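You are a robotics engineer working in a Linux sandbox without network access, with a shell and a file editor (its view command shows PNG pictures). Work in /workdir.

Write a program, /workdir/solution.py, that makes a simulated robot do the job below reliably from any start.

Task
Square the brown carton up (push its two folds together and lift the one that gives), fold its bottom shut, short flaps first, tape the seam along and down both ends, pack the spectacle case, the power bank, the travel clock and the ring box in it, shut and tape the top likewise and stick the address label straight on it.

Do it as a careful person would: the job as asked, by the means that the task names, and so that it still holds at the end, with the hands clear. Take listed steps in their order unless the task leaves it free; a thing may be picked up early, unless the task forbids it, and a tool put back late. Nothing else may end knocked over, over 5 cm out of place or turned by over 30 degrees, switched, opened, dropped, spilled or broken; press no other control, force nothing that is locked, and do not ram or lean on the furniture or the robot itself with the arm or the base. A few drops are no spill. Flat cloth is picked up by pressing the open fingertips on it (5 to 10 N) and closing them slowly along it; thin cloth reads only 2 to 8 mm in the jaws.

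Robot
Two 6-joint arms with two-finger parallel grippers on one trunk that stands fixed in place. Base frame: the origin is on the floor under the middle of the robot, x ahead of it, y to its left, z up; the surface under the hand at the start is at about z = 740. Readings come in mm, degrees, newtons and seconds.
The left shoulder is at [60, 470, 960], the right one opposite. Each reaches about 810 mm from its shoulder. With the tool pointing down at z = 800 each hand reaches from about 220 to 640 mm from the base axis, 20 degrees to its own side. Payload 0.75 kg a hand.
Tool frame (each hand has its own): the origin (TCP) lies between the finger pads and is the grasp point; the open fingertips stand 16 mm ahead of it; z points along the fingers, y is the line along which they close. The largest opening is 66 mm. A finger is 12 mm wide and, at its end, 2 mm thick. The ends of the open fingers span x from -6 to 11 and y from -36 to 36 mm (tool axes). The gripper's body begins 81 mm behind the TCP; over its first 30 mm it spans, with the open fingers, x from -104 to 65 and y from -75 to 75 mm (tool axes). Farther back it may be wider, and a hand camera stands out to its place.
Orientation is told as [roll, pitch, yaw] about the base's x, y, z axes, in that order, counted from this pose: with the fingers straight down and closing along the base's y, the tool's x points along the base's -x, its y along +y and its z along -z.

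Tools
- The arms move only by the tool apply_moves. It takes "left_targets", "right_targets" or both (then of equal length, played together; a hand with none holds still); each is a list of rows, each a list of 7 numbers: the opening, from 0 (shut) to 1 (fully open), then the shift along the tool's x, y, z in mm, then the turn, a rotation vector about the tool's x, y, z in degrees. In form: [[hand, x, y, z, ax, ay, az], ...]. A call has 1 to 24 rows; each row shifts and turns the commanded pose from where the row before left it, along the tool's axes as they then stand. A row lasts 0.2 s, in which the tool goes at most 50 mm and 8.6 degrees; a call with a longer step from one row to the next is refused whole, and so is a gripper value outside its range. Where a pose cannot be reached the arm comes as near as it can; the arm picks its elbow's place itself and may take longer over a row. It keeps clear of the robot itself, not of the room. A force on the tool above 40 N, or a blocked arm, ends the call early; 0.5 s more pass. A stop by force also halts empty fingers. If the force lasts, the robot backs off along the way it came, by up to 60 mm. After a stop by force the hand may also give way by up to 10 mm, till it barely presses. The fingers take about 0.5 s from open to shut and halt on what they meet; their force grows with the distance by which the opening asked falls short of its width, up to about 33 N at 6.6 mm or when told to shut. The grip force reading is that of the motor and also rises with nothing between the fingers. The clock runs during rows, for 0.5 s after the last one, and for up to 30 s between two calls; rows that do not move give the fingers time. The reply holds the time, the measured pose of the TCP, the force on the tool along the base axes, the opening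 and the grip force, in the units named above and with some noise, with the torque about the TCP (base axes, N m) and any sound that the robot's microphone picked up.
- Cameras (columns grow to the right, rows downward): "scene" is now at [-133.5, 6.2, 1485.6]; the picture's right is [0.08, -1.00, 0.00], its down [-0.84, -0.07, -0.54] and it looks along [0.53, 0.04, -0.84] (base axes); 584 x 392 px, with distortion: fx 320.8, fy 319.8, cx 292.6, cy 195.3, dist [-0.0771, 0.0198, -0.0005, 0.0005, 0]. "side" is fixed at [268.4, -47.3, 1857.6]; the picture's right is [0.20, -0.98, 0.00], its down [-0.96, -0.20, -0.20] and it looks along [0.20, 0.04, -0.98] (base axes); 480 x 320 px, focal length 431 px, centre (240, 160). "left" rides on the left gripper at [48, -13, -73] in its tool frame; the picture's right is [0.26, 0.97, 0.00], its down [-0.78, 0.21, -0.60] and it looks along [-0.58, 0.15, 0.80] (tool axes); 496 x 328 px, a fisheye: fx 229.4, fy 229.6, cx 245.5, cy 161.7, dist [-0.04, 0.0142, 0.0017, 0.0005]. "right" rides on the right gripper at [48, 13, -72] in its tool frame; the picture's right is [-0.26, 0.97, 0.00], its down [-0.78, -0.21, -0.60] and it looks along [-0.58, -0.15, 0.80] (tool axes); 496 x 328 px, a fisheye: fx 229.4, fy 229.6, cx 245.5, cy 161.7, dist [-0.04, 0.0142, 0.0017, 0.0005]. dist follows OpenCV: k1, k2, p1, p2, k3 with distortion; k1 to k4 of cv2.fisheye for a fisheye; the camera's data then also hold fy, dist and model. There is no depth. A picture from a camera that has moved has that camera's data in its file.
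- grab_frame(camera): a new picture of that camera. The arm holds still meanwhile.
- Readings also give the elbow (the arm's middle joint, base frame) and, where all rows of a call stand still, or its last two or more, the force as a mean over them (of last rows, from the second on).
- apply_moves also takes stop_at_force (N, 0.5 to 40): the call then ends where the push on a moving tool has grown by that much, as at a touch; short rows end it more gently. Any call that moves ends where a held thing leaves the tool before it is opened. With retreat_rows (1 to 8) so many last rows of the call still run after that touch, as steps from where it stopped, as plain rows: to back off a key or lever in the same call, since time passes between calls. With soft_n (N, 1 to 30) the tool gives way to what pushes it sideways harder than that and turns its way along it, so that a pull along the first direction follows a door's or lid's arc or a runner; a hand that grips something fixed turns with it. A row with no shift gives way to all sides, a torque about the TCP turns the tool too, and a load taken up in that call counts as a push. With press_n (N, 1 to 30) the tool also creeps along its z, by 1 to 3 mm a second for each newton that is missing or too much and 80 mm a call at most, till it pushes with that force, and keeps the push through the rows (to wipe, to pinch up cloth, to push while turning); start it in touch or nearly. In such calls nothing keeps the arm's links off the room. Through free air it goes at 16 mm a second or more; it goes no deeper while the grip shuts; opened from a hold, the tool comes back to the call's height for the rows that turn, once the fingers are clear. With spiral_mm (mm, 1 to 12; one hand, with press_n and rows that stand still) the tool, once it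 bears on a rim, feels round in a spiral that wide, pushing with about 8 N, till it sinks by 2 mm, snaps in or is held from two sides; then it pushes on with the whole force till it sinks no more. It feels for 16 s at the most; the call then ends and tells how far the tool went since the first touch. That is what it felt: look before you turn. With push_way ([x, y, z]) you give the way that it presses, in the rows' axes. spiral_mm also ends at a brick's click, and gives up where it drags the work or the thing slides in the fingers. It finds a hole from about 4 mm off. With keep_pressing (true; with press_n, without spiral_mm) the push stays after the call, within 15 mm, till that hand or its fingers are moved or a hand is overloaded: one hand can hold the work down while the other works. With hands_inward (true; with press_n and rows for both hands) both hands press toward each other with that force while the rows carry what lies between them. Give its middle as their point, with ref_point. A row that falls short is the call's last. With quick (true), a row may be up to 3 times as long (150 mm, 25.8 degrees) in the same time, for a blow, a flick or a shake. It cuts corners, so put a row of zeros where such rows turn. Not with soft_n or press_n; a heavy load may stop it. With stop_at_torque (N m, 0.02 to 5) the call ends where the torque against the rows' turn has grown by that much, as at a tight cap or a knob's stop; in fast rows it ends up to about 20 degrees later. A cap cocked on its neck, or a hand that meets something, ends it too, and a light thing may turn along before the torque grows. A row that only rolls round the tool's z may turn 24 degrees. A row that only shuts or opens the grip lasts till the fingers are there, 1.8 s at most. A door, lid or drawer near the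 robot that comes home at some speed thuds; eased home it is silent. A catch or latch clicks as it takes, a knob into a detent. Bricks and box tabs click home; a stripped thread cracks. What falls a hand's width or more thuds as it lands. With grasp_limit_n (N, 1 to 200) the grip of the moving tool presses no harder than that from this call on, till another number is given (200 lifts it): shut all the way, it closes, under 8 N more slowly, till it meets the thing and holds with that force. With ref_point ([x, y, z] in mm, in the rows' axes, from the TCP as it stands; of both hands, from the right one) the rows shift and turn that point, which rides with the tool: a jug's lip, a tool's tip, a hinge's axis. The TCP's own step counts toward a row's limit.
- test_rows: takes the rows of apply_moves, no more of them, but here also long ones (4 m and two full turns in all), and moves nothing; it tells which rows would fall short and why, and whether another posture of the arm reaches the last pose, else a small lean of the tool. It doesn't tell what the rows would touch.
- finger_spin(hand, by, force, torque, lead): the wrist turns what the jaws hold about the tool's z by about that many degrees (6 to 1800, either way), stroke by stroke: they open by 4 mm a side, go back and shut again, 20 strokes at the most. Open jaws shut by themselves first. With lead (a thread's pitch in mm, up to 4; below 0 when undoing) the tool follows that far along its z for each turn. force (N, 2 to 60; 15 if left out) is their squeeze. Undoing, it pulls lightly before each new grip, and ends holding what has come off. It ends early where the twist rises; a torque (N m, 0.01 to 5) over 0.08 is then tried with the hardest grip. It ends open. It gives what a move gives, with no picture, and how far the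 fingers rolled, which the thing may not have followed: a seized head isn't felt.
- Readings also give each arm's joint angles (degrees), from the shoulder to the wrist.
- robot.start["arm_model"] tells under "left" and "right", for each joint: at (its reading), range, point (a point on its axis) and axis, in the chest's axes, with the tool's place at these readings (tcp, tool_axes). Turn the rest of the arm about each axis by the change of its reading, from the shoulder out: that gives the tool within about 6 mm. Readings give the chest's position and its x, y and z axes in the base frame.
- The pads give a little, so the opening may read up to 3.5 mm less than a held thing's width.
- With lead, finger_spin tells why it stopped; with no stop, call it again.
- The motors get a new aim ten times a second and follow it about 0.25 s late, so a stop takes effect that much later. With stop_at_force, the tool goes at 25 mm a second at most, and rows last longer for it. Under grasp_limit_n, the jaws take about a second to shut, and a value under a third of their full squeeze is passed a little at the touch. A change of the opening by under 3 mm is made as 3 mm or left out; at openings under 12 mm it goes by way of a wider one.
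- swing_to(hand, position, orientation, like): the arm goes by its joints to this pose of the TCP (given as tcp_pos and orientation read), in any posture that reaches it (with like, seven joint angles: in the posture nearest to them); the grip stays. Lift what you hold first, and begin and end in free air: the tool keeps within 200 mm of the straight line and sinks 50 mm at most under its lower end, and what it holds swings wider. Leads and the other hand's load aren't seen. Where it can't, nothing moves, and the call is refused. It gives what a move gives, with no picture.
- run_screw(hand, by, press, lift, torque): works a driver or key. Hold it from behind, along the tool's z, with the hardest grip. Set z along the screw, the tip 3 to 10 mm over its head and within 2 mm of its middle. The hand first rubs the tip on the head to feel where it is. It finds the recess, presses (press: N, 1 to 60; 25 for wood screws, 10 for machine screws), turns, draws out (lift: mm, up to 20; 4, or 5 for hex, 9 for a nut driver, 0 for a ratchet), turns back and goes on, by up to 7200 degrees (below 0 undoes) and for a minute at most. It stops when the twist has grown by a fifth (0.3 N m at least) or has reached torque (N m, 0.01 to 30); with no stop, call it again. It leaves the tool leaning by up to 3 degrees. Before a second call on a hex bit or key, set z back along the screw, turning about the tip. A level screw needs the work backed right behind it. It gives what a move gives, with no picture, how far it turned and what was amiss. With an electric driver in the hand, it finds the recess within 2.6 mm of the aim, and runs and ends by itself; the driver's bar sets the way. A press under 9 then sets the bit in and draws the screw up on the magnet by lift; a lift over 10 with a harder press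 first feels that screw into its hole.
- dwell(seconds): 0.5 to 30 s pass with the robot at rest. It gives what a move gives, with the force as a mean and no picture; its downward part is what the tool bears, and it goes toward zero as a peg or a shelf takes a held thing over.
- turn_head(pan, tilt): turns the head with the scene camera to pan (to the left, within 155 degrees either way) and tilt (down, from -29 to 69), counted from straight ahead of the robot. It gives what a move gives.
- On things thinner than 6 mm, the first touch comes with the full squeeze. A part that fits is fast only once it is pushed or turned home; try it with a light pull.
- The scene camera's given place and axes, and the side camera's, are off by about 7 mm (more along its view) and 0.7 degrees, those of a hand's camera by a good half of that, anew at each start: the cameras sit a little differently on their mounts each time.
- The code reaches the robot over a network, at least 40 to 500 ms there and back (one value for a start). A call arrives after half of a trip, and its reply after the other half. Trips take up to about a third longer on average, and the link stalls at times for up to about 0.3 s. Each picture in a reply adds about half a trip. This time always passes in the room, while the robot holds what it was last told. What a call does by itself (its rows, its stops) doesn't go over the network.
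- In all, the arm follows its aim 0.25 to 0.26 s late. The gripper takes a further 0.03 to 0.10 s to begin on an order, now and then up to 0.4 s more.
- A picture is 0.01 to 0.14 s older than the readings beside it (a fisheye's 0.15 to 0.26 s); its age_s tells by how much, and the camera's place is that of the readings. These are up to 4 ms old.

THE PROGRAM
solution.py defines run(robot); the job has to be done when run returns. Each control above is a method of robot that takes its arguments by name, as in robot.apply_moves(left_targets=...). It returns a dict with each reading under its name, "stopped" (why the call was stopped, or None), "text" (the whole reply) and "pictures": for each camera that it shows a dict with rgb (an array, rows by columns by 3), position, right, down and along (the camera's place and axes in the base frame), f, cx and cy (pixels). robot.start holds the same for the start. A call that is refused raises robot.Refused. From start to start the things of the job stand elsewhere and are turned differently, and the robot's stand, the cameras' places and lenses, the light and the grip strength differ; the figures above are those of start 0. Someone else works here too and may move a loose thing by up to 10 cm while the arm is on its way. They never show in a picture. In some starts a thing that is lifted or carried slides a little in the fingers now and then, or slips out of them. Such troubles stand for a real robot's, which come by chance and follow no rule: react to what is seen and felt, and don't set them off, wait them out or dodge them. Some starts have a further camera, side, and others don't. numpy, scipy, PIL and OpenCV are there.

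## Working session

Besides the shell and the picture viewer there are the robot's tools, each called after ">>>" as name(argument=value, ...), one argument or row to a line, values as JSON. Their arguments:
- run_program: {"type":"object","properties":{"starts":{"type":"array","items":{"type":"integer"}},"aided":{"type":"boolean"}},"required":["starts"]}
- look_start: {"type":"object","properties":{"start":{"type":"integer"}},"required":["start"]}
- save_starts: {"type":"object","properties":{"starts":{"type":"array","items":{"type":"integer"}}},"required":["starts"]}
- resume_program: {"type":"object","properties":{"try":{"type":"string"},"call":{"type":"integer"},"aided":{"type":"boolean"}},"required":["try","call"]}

Start 0 reads:
t: 0.0
left_tcp_pos: [382.9, 282.7, 994.2]
left_orientation: [0.3, 0.4, -0.1]
left_contact_force: [0.3, -0.3, 0.2]
left_ft_torque: [0.0, -0.02, -0.01]
left_width: 66.1
left_grip_force: 0.0
left_joint angles: [30.1, 4.2, 0.0, 97.5, 0.0, 78.8, 30.0]
left_elbow: [129.9, 429.1, 1254.9]
right_tcp_pos: [286.9, -35.3, 950.2]
right_orientation: [-0.7, 0.5, 0.1]
right_contact_force: [1.2, -0.3, -0.1]
right_ft_torque: [-0.01, 0.02, -0.01]
right_width: 66.1
right_grip_force: 0.1
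right_joint angles: [62.4, 28.7, 0.0, 69.8, 0.2, 82.3, 62.2]
right_elbow: [151.1, -295.9, 1193.9]
chest position: [0.1, 0.2, 960.1]
chest axes: [[1.0, 0.0, 0.0], [0.0, 1.0, 0.0], [0.0, 0.0, 1.0]]
head pan, tilt: [4.8, 57.5]
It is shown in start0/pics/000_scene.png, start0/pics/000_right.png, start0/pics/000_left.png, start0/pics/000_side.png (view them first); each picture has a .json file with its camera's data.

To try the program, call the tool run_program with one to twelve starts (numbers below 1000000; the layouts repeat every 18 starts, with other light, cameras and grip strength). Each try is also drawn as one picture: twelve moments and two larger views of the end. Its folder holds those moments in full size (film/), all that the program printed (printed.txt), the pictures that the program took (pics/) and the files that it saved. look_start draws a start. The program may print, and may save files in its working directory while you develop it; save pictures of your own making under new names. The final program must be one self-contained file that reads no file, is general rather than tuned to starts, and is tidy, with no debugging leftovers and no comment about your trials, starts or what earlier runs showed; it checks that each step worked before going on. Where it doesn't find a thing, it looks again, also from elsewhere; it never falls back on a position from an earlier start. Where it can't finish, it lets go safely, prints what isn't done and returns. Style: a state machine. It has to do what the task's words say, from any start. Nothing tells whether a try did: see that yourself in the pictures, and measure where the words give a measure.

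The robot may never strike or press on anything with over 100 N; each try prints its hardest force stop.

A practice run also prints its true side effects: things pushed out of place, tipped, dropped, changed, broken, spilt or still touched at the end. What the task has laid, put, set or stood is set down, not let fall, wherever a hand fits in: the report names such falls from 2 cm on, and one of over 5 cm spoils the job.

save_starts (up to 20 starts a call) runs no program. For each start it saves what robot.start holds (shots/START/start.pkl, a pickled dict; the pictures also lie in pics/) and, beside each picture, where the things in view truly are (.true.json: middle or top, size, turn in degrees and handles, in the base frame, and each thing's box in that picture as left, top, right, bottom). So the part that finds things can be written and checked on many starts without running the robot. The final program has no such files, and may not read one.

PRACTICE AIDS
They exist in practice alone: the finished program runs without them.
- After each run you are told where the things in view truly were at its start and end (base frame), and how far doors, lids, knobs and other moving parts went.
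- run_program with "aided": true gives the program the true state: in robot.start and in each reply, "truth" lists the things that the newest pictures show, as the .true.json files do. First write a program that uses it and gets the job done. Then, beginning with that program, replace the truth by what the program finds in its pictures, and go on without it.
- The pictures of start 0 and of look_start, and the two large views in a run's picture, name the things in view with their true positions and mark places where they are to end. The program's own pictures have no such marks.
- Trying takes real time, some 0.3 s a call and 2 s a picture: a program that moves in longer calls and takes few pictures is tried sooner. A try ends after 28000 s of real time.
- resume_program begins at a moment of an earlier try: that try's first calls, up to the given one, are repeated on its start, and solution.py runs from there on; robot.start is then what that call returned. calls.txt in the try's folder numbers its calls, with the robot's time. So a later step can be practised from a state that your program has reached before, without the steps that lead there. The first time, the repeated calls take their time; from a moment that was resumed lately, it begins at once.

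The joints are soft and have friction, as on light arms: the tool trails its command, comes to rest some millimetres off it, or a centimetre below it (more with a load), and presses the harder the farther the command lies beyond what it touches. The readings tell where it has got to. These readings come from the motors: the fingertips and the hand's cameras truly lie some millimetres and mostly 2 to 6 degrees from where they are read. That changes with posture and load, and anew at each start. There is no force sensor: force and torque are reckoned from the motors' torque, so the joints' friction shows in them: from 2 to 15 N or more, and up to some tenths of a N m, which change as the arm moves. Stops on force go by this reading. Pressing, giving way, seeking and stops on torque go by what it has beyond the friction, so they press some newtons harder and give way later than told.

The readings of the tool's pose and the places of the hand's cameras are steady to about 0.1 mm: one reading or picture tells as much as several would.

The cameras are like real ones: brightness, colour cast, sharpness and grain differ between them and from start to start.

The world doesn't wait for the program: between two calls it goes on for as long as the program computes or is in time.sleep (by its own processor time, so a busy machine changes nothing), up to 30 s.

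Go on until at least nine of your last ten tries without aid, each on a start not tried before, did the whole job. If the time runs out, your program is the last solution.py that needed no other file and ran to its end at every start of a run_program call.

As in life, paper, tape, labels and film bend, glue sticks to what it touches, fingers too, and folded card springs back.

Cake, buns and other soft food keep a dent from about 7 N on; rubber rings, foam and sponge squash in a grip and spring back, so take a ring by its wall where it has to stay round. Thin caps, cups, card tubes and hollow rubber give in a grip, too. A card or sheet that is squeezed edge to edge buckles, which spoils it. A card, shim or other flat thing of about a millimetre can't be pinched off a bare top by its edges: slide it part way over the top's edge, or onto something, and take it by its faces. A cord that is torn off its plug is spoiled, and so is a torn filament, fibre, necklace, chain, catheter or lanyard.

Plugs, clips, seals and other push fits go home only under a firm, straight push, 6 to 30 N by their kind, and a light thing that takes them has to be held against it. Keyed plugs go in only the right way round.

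```bash
cd /workdir; ls -laR . | head -50; nproc; free -g; python3 --version
```

```text
.:
total 16
drwxr-xr-x  4 agent agent 4096 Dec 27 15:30 .
drwxr-xr-x 22 root  root  4096 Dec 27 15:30 ..
drwxr-xr-x  2 agent agent 4096 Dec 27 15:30 pics
drwxr-xr-x  3 agent agent 4096 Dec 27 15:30 start0

./pics:
total 8
drwxr-xr-x 2 agent agent 4096 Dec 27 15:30 .
drwxr-xr-x 4 agent agent 4096 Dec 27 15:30 ..

./start0:
total 12
drwxr-xr-x 3 agent agent 4096 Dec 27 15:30 .
drwxr-xr-x 4 agent agent 4096 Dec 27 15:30 ..
drwxr-xr-x 2 agent agent 4096 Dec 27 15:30 pics

./start0/pics:
total 980
drwxr-xr-x 2 agent agent   4096 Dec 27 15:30 .
drwxr-xr-x 3 agent agent   4096 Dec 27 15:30 ..
-rw-r--r-- 1 agent agent    269 Jan  1  1970 000_left.json
-rw-r--r-- 1 agent agent 226540 Jan  1  1970 000_left.png
-rw-r--r-- 1 agent agent    271 Jan  1  1970 000_right.json
-rw-r--r-- 1 agent agent 211127 Jan  1  1970 000_right.png
-rw-r--r-- 1 agent agent    274 Jan  1  1970 000_scene.json
-rw-r--r-- 1 agent agent 293366 Jan  1  1970 000_scene.png
-rw-r--r-- 1 agent agent    195 Jan  1  1970 000_side.json
-rw-r--r-- 1 agent agent 239316 Jan  1  1970 000_side.png
2
               total        used        free      shared  buff/cache   available
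Mem:               3           0           3           0           0           3
Swap:              0           0           0
Python 3.13.15
```

View /workdir/start0/pics/000_scene.png

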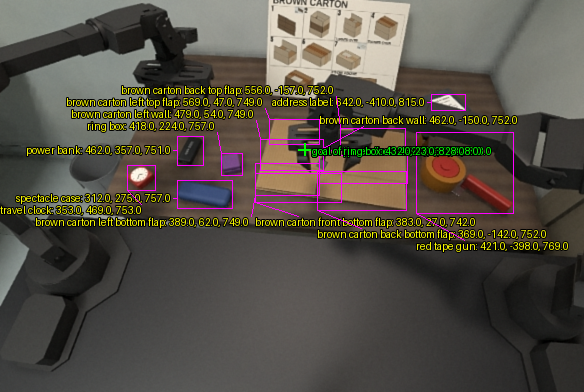

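View /workdir/start0/pics/000_right.png

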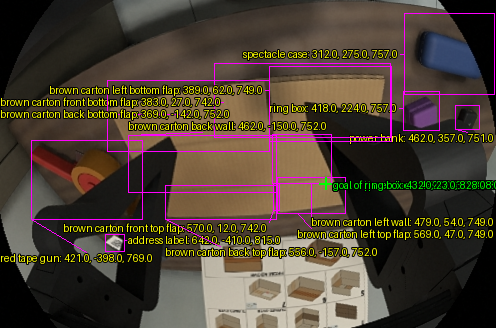

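View /workdir/start0/pics/000_left.png

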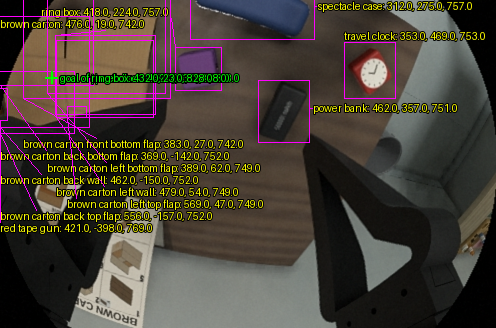

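View /workdir/start0/pics/000_side.png

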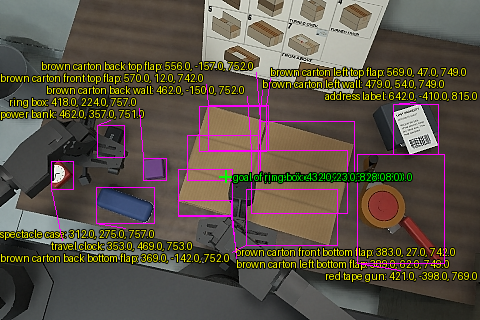

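>>> save_starts(
  starts=[0,1,2,3,4,5,6,7,8,9,10,11,12,13,14,15,16,17],
)

```text
shots/0: start.pkl, pics/000_scene.true.json, pics/000_right.true.json, pics/000_left.true.json, pics/000_side.true.json
shots/1: start.pkl, pics/000_scene.true.json, pics/000_right.true.json, pics/000_left.true.json, pics/000_side.true.json
shots/2: start.pkl, pics/000_scene.true.json, pics/000_right.true.json, pics/000_left.true.json, pics/000_side.true.json
shots/3: start.pkl, pics/000_scene.true.json, pics/000_right.true.json, pics/000_left.true.json, pics/000_side.true.json
shots/4: start.pkl, pics/000_scene.true.json, pics/000_right.true.json, pics/000_left.true.json, pics/000_side.true.json
shots/5: start.pkl, pics/000_scene.true.json, pics/000_right.true.json, pics/000_left.true.json, pics/000_side.true.json
shots/6: start.pkl, pics/000_scene.true.json, pics/000_right.true.json, pics/000_left.true.json, pics/000_side.true.json
shots/7: start.pkl, pics/000_scene.true.json, pics/000_right.true.json, pics/000_left.true.json, pics/000_side.true.json
shots/8: start.pkl, pics/000_scene.true.json, pics/000_right.true.json, pics/000_left.true.json, pics/000_side.true.json
shots/9: start.pkl, pics/000_scene.true.json, pics/000_right.true.json, pics/000_left.true.json, pics/000_side.true.json
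shots/10: start.pkl, pics/000_scene.true.json, pics/000_right.true.json, pics/000_left.true.json, pics/000_side.true.json
shots/11: start.pkl, pics/000_scene.true.json, pics/000_right.true.json, pics/000_left.true.json, pics/000_side.true.json
shots/12: start.pkl, pics/000_scene.true.json, pics/000_right.true.json, pics/000_left.true.json, pics/000_side.true.json
shots/13: start.pkl, pics/000_scene.true.json, pics/000_right.true.json, pics/000_left.true.json, pics/000_side.true.json
shots/14: start.pkl, pics/000_scene.true.json, pics/000_right.true.json, pics/000_left.true.json, pics/000_side.true.json
shots/15: start.pkl, pics/000_scene.true.json, pics/000_right.true.json, pics/000_left.true.json, pics/000_side.true.json
shots/16: start.pkl, pics/000_scene.true.json, pics/000_right.true.json, pics/000_left.true.json, pics/000_side.true.json
shots/17: start.pkl, pics/000_scene.true.json, pics/000_right.true.json, pics/000_left.true.json, pics/000_side.true.json
```

```bash
cd /workdir; cat start0/pics/*.json; pip list 2>/dev/null
```

```text
{"position": [335.1, 269.3, 1066.2], "right": [-0.2541, 0.9671, 0.0066], "down": [0.7802, 0.201, 0.5925], "along": [0.5716, 0.1557, -0.8056], "f": 229.4, "cx": 245.5, "cy": 161.7, "fy": 229.6, "dist": [-0.04, 0.0142, 0.0017, 0.0005], "model": "fisheye", "age_s": 0.188}{"position": [238.9, -21.8, 1022.8], "right": [0.2542, 0.9671, -0.0126], "down": [0.7806, -0.1974, 0.5931], "along": [0.571, -0.1607, -0.8051], "f": 229.4, "cx": 245.5, "cy": 161.7, "fy": 229.6, "dist": [-0.04, 0.0142, 0.0017, 0.0005], "model": "fisheye", "age_s": 0.174}{"position": [-133.5, 6.2, 1485.6], "right": [0.0837, -0.9965, 0.0], "down": [-0.8407, -0.0706, -0.5368], "along": [0.5349, 0.0449, -0.8437], "f": 320.8, "cx": 292.6, "cy": 195.3, "fy": 319.8, "dist":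 [-0.0771, 0.0198, -0.0005, 0.0005, 0], "model": "radial", "age_s": 0.044}{"position": [268.4, -47.3, 1857.6], "right": [0.2036, -0.9791, 0.0], "down": [-0.9587, -0.1993, -0.2031], "along": [0.1988, 0.0413, -0.9792], "f": 431.1, "cx": 240.0, "cy": 160.0, "age_s": 0.09}
```

```bash
cd /workdir; ls shots/0 shots/0/pics; cat shots/0/pics/000_side.true.json; echo; cat shots/0/pics/000_scene.true.json; python3 -c "
import pickle
d=pickle.load(open('shots/0/start.pkl','rb'))
for k,v in d.items():
    if k=='pictures':
        for c,p in v.items(): print(c,{a:(b if a!='rgb' else b.shape) for a,b in p.items()})
    else: print(k,':',v)
"; python3 -c "import cv2,scipy,numpy,PIL;print(cv2.__version__,scipy.__version__,numpy.__version__,PIL.__version__)"; python3 -c "import matplotlib"; python3 -c "import mujoco"; python3 -c "import torch"; python3 -c "import sklearn"; which gcc g++ cc
```

```text
shots/0:
pics
start.pkl

shots/0/pics:
000_left.json
000_left.png
000_left.true.json
000_right.json
000_right.png
000_right.true.json
000_scene.json
000_scene.png
000_scene.true.json
000_side.json
000_side.png
000_side.true.json
{"time_s": 0.0, "things": [{"name": "brown carton", "centre": [476.0, 19.0, 742.0], "size": [240.0, 101.0, 4.0], "yaw": -95.0, "tilt": 0, "foot_top_z": [740.0, 743.0]}, {"name": "spectacle case", "centre": [312.0, 275.0, 757.0], "size": [145.0, 54.0, 34.0], "yaw": -97.0, "tilt": 0, "foot_top_z": [740.0, 774.0], "box": [96, 187, 154, 223]}, {"name": "brown carton inside", "top": [432.0, 23.0, 828.0], "size": [228.0, 158.0], "yaw": -95.0}, {"name": "power bank", "centre": [462.0, 357.0, 751.0], "size": [92.0, 44.0, 22.0], "yaw": 173.0, "tilt": 0, "foot_top_z": [740.0, 762.0], "box": [97, 125, 124, 157]}, {"name": "travel clock", "centre": [353.0, 469.0, 753.0], "size":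 [55.0, 55.0, 26.0], "yaw": 147.0, "tilt": 0, "foot_top_z": [740.0, 766.0], "box": [51, 161, 73, 189]}, {"name": "ring box", "centre": [418.0, 224.0, 757.0], "size": [50.0, 50.0, 34.0], "yaw": -161.0, "tilt": 0, "foot_top_z": [740.0, 774.0], "box": [143, 158, 166, 180]}, {"name": "address label", "centre": [642.0, -410.0, 815.0], "size": [76.0, 114.0, 0.0], "yaw": -60.0, "tilt": 0, "foot_top_z": [814.0, 816.0], "box": [393, 104, 438, 154]}, {"name": "brown carton front bottom flap", "centre": [383.0, 27.0, 742.0], "handles": [[351.0, 69.0, 742.0]], "moves": "turns", "axis": [0.08, 1.0, 0.0], "pivot": [426.0, 23.0, 742.0], "now": 0.0, "shut_open": [90.0, 0.0], "box": [178, 200, 231, 216]}, {"name": "brown carton back bottom flap", "centre": [369.0, -142.0, 752.0], "handles": [[331.0, -178.0, 752.0]], "moves": "turns", "axis": [-0.08, -1.0, 0.0], "pivot": [412.0, -146.0, 752.0], "now": 0.0, "shut_open": [90.0, 0.0], "box": [246, 189, 337, 245]}, {"name": "brown carton left bottom flap", "centre": [389.0, 62.0, 749.0], "handles": [[352.0, 37.0, 750.0]], "moves": "turns", "axis": [-0.08, -1.0, 0.03], "pivot": [432.0, 58.0, 749.0], "now": 0.0, "shut_open": [90.0, 0.0], "box": [178, 169, 232, 215]}, {"name": "brown carton back wall", "centre": [462.0, -150.0, 752.0], "moves": "turns", "axis": [-1.0, 0.08, 0.0], "pivot": [453.0, -270.0, 750.0], "now": 178.0, "shut_open": [90.0, 0.0], "box": [251, 150, 347, 213]}, {"name": "brown carton left wall", "centre": [479.0, 54.0, 749.0], "moves": "turns", "axis": [-1.0, 0.08, 0.0], "pivot": [472.0, -30.0, 750.0], "now": 2.0, "shut_open": [90.0, 0.0], "box": [187, 135, 258, 180]}, {"name": "brown carton front top flap", "centre": [570.0, 12.0, 742.0], "handles": [[604.0, 9.0, 742.0]], "moves": "turns", "axis": [-0.08, -1.0, 0.0], "pivot":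 [527.0, 15.0, 742.0], "now": 0.0, "shut_open": [90.0, 0.0], "box": [208, 105, 268, 150]}, {"name": "brown carton left top flap", "centre": [569.0, 47.0, 749.0], "handles": [[603.0, 44.0, 749.0]], "moves": "turns", "axis": [0.08, 1.0, -0.03], "pivot": [526.0, 51.0, 749.0], "now": 0.0, "shut_open": [90.0, 0.0], "box": [199, 106, 266, 151]}, {"name": "brown carton back top flap", "centre": [556.0, -157.0, 752.0], "handles": [[591.0, -160.0, 752.0]], "moves": "turns", "axis": [0.08, 1.0, 0.0], "pivot": [513.0, -154.0, 752.0], "now": 0.0, "shut_open": [90.0, 0.0], "box": [260, 121, 354, 175]}, {"name": "red tape gun", "centre": [421.0, -398.0, 769.0], "size": [307.0, 125.0, 58.0], "yaw": 49.0, "tilt": 0, "foot_top_z": [740.0, 798.0], "handles": [[373.0, -480.0, 769.0]], "box": [357, 154, 444, 263]}]}
{"time_s": 0.0, "things": [{"name": "brown carton", "centre": [476.0, 19.0, 742.0], "size": [240.0, 101.0, 4.0], "yaw": -95.0, "tilt": 0, "foot_top_z": [740.0, 743.0]}, {"name": "spectacle case", "centre": [312.0, 275.0, 757.0], "size": [145.0, 54.0, 34.0], "yaw": -97.0, "tilt": 0, "foot_top_z": [740.0, 774.0], "box": [177, 180, 232, 208]}, {"name": "brown carton inside", "top": [432.0, 23.0, 828.0], "size": [228.0, 158.0], "yaw": -95.0}, {"name": "power bank", "centre": [462.0, 357.0, 751.0], "size": [92.0, 44.0, 22.0], "yaw": 173.0, "tilt": 0, "foot_top_z": [740.0, 762.0], "box": [177, 136, 203, 165]}, {"name": "travel clock", "centre": [353.0, 469.0, 753.0], "size": [55.0, 55.0, 26.0], "yaw": 147.0, "tilt": 0, "foot_top_z": [740.0, 766.0], "box": [127, 165, 155, 190]}, {"name": "ring box", "centre": [418.0, 224.0, 757.0], "size": [50.0, 50.0, 34.0], "yaw": -161.0, "tilt": 0, "foot_top_z": [740.0, 774.0], "box": [221, 153, 242, 175]}, {"name": "address label", "centre": [642.0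, -410.0, 815.0], "size": [76.0, 114.0, 0.0], "yaw": -60.0, "tilt": 0, "foot_top_z": [814.0, 816.0], "box": [431, 94, 465, 110]}, {"name": "brown carton front bottom flap", "centre": [383.0, 27.0, 742.0], "handles": [[351.0, 69.0, 742.0]], "moves": "turns", "axis": [0.08, 1.0, 0.0], "pivot": [426.0, 23.0, 742.0], "now": 0.0, "shut_open": [90.0, 0.0], "box": [255, 173, 341, 202]}, {"name": "brown carton back bottom flap", "centre": [369.0, -142.0, 752.0], "handles": [[331.0, -178.0, 752.0]], "moves": "turns", "axis": [-0.08, -1.0, 0.0], "pivot": [412.0, -146.0, 752.0], "now": 0.0, "shut_open": [90.0, 0.0], "box": [317, 171, 406, 210]}, {"name": "brown carton left bottom flap", "centre": [389.0, 62.0, 749.0], "handles": [[352.0, 37.0, 750.0]], "moves": "turns", "axis": [-0.08, -1.0, 0.03], "pivot": [432.0, 58.0, 749.0], "now": 0.0, "shut_open": [90.0, 0.0], "box": [255, 163, 319, 195]}, {"name": "brown carton back wall", "centre": [462.0, -150.0, 752.0], "moves": "turns", "axis": [-1.0, 0.08, 0.0], "pivot": [453.0, -270.0, 750.0], "now": 178.0, "shut_open": [90.0, 0.0], "box": [319, 150, 407, 183]}, {"name": "brown carton left wall", "centre": [479.0, 54.0, 749.0], "moves": "turns", "axis": [-1.0, 0.08, 0.0], "pivot": [472.0, -30.0, 750.0], "now": 2.0, "shut_open": [90.0, 0.0], "box": [260, 139, 323, 170]}, {"name": "brown carton front top flap", "centre": [570.0, 12.0, 742.0], "handles": [[604.0, 9.0, 742.0]], "moves": "turns", "axis": [-0.08, -1.0, 0.0], "pivot": [527.0, 15.0, 742.0], "now": 0.0, "shut_open": [90.0, 0.0]}, {"name": "brown carton left top flap", "centre": [569.0, 47.0, 749.0], "handles": [[603.0, 44.0, 749.0]], "moves": "turns", "axis": [0.08, 1.0, -0.03], "pivot": [526.0, 51.0, 749.0], "now": 0.0, "shut_open": [90.0, 0.0], "box": [269, 119, 319, 144]}, {"name":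 "brown carton back top flap", "centre": [556.0, -157.0, 752.0], "handles": [[591.0, -160.0, 752.0]], "moves": "turns", "axis": [0.08, 1.0, 0.0], "pivot": [513.0, -154.0, 752.0], "now": 0.0, "shut_open": [90.0, 0.0], "box": [340, 128, 405, 155]}, {"name": "red tape gun", "centre": [421.0, -398.0, 769.0], "size": [307.0, 125.0, 58.0], "yaw": 49.0, "tilt": 0, "foot_top_z": [740.0, 798.0], "handles": [[373.0, -480.0, 769.0]], "box": [416, 132, 513, 213]}]}stopped : None
text : t: 0.0
left_tcp_pos: [382.9, 282.7, 994.2]
left_orientation: [0.3, 0.4, -0.1]
left_contact_force: [0.3, -0.3, 0.2]
left_ft_torque: [0.0, -0.02, -0.01]
left_width: 66.1
left_grip_force: 0.0
left_joint angles: [30.1, 4.2, 0.0, 97.5, 0.0, 78.8, 30.0]
left_elbow: [129.9, 429.1, 1254.9]
right_tcp_pos: [286.9, -35.3, 950.2]
right_orientation: [-0.7, 0.5, 0.1]
right_contact_force: [1.2, -0.3, -0.1]
right_ft_torque: [-0.01, 0.02, -0.01]
right_width: 66.1
right_grip_force: 0.1
right_joint angles: [62.4, 28.7, 0.0, 69.8, 0.2, 82.3, 62.2]
right_elbow: [151.1, -295.9, 1193.9]
chest position: [0.1, 0.2, 960.1]
chest axes: [[1.0, 0.0, 0.0], [0.0, 1.0, 0.0], [0.0, 0.0, 1.0]]
head pan, tilt: [4.8, 57.5]
t : 0.0
left_tcp_pos : [382.9, 282.7, 994.2]
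left_orientation : [0.3, 0.4, -0.1]
left_contact_force : [0.3, -0.3, 0.2]
left_ft_torque : [0.0, -0.02, -0.01]
left_width : 66.1
left_grip_force : 0.0
left_joint angles : [30.1, 4.2, 0.0, 97.5, 0.0, 78.8, 30.0]
left_elbow : [129.9, 429.1, 1254.9]
right_tcp_pos : [286.9, -35.3, 950.2]
right_orientation : [-0.7, 0.5, 0.1]
right_contact_force : [1.2, -0.3, -0.1]
right_ft_torque : [-0.01, 0.02, -0.01]
right_width : 66.1
right_grip_force : 0.1
right_joint angles : [62.4, 28.7, 0.0, 69.8, 0.2, 82.3, 62.2]
right_elbow : [151.1, -295.9, 1193.9]
chest position : [0.1, 0.2, 960.1]
chest axes : [[1.0, 0.0, 0.0], [0.0, 1.0, 0.0], [0.0, 0.0, 1.0]]
head pan, tilt : [4.8, 57.5]
scene {'position': array([-133.5,    6.2, 1485.6]), 'right': array([ 0.0837, -0.9965,  0.    ]), 'down': array([-0.8407, -0.0706, -0.5368]), 'along': array([ 0.5349,  0.0449, -0.8437]), 'f': 320.8, 'cx': 292.6, 'cy': 195.3, 'fy': 319.8, 'dist': array([-0.0771,  0.0198, -0.0005,  0.0005,  0.    ]), 'model': 'radial', 'age_s': 0.044, 'rgb': (392, 584, 3)}
right {'position': array([ 238.9,  -21.8, 1022.8]), 'right': array([ 0.2542,  0.9671, -0.0126]), 'down': array([ 0.7806, -0.1974,  0.5931]), 'along': array([ 0.571 , -0.1607, -0.8051]), 'f': 229.4, 'cx': 245.5, 'cy': 161.7, 'fy': 229.6, 'dist': array([-0.04  ,  0.0142,  0.0017,  0.0005]), 'model': 'fisheye', 'age_s': 0.174, 'rgb': (328, 496, 3)}
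left {'position': array([ 335.1,  269.3, 1066.2]), 'right': array([-0.2541,  0.9671,  0.0066]), 'down': array([0.7802, 0.201 , 0.5925]), 'along': array([ 0.5716,  0.1557, -0.8056]), 'f': 229.4, 'cx': 245.5, 'cy': 161.7, 'fy': 229.6, 'dist': array([-0.04  ,  0.0142,  0.0017,  0.0005]), 'model': 'fisheye', 'age_s': 0.188, 'rgb': (328, 496, 3)}
side {'position': array([ 268.4,  -47.3, 1857.6]), 'right': array([ 0.2036, -0.9791,  0.    ]), 'down': array([-0.9587, -0.1993, -0.2031]), 'along': array([ 0.1988,  0.0413, -0.9792]), 'f': 431.1, 'cx': 240.0, 'cy': 160.0, 'age_s': 0.09, 'rgb': (320, 480, 3)}
arm_model : {'left': {'at': [30.11, 4.2, 0.0, 97.54, 0.01, 78.8, 29.96], 'range': [[-175.0, 175.0], [-104.0, 70.0], [0.0, 0.0], [2.0, 178.0], [-175.0, 175.0], [-105.0, 126.0], [-175.0, 175.0]], 'point': [[60.0, 470.0, -48.1], [60.0, 470.0, 0.0], [60.0, 470.0, 0.0], [130.4, 429.2, 294.8], [299.8, 331.0, 254.1], [384.5, 281.8, 233.8], [383.6, 282.3, 129.0]], 'axis': [[0.0, 0.0, -1.0], [0.5016, 0.8651, 0.0], [0.0, 0.0, 0.0], [0.5016, 0.8651, 0.0], [-0.847, 0.4911, 0.2035], [0.5016, 0.8651, -0.0002], [0.0083, -0.0046, 1.0]], 'slides': [False, False, False, False, False, False, False], 'tcp': [382.9, 282.7, 34.0], 'tool_axes': [[-1.0, 0.0017, 0.0076], [0.0018, 1.0, 0.0045], [-0.0075, 0.0046, -1.0]]}, 'right': {'at': [62.39, 28.73, 0.0, 69.81, 0.16, 82.3, 62.2], 'range': [[-175.0, 175.0], [-104.0, 70.0], [0.0, 0.0], [2.0, 178.0], [-175.0, 175.0], [-105.0, 126.0], [-175.0, 175.0]], 'point': [[60.0, -470.0, -48.0], [60.0, -470.0, 0.0], [60.0, -470.0, 0.0], [151.0, -296.0, 234.5], [242.7, -120.7, 204.8], [288.5, -33.1, 189.9], [287.5, -34.3, 85.2]], 'axis': [[0.0, 0.0, 1.0], [-0.8861, 0.4634, 0.0], [0.0, 0.0, 0.0], [-0.8861, 0.4634, 0.0], [0.4583, 0.8763, -0.1484], [-0.8859, 0.4638, 0.0028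], [-0.0092, -0.0117, -0.9999]], 'slides': [False, False, False, False, False, False, False], 'tcp': [286.7, -35.4, -9.8], 'tool_axes': [[-1.0, -0.0021, 0.0085], [-0.0022, 0.9999, -0.0117], [-0.0084, -0.0117, -0.9999]]}}
4.12.0 1.16.1 2.3.5 12.3.0Traceback (most recent call last):
  File "<string>", line 1, in <module>
    import matplotlib
ModuleNotFoundError: No module named 'matplotlib'
Traceback (most recent call last):
  File "<string>", line 1, in <module>
    import torch
ModuleNotFoundError: No module named 'torch'
Traceback (most recent call last):
  File "<string>", line 1, in <module>
    import sklearn
ModuleNotFoundError: No module named 'sklearn'
which: no gcc in (/usr/local/sbin:/usr/local/bin:/usr/sbin:/usr/bin:/sbin:/bin)
which: no g++ in (/usr/local/sbin:/usr/local/bin:/usr/sbin:/usr/bin:/sbin:/bin)
which: no cc in (/usr/local/sbin:/usr/local/bin:/usr/sbin:/usr/bin:/sbin:/bin)
```

```bash
cd /workdir; mkdir -p v; cat > mont.py <<'E'
import sys,cv2,numpy as np
def mont(files,out,cols,scale=1.0,labels=None):
    ims=[cv2.imread(f) if isinstance(f,str) else f for f in files]
    ims=[cv2.resize(i,None,fx=scale,fy=scale,interpolation=cv2.INTER_CUBIC if scale>1 else cv2.INTER_AREA) for i in ims]
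    h=max(i.shape[0] for i in ims);w=max(i.shape[1] for i in ims)
    rows=(len(ims)+cols-1)//cols
    M=np.zeros((rows*h,cols*w,3),np.uint8)
    for k,i in enumerate(ims):
        r,c=divmod(k,cols);M[r*h:r*h+i.shape[0],c*w:c*w+i.shape[1]]=i
        l=labels[k] if labels else (files[k][-28:] if isinstance(files[k],str) else str(k))
        cv2.putText(M,l,(c*w+3,r*h+12),0,0.4,(0,255,255),1)
    cv2.imwrite(out,M)
if __name__=='__main__':
    mont(sys.argv[4:],sys.argv[1],int(sys.argv[2]),float(sys.argv[3]))
E
python3 mont.py v/a.png 2 2 shots/0/pics/000_{scene,side,left,right}.png
python3 mont.py v/b.png 4 1 shots/{0..17}/pics/000_side.png
python3 mont.py v/c.png 3 1 shots/{0..11}/pics/000_scene.png
```

```text
(no output)
```

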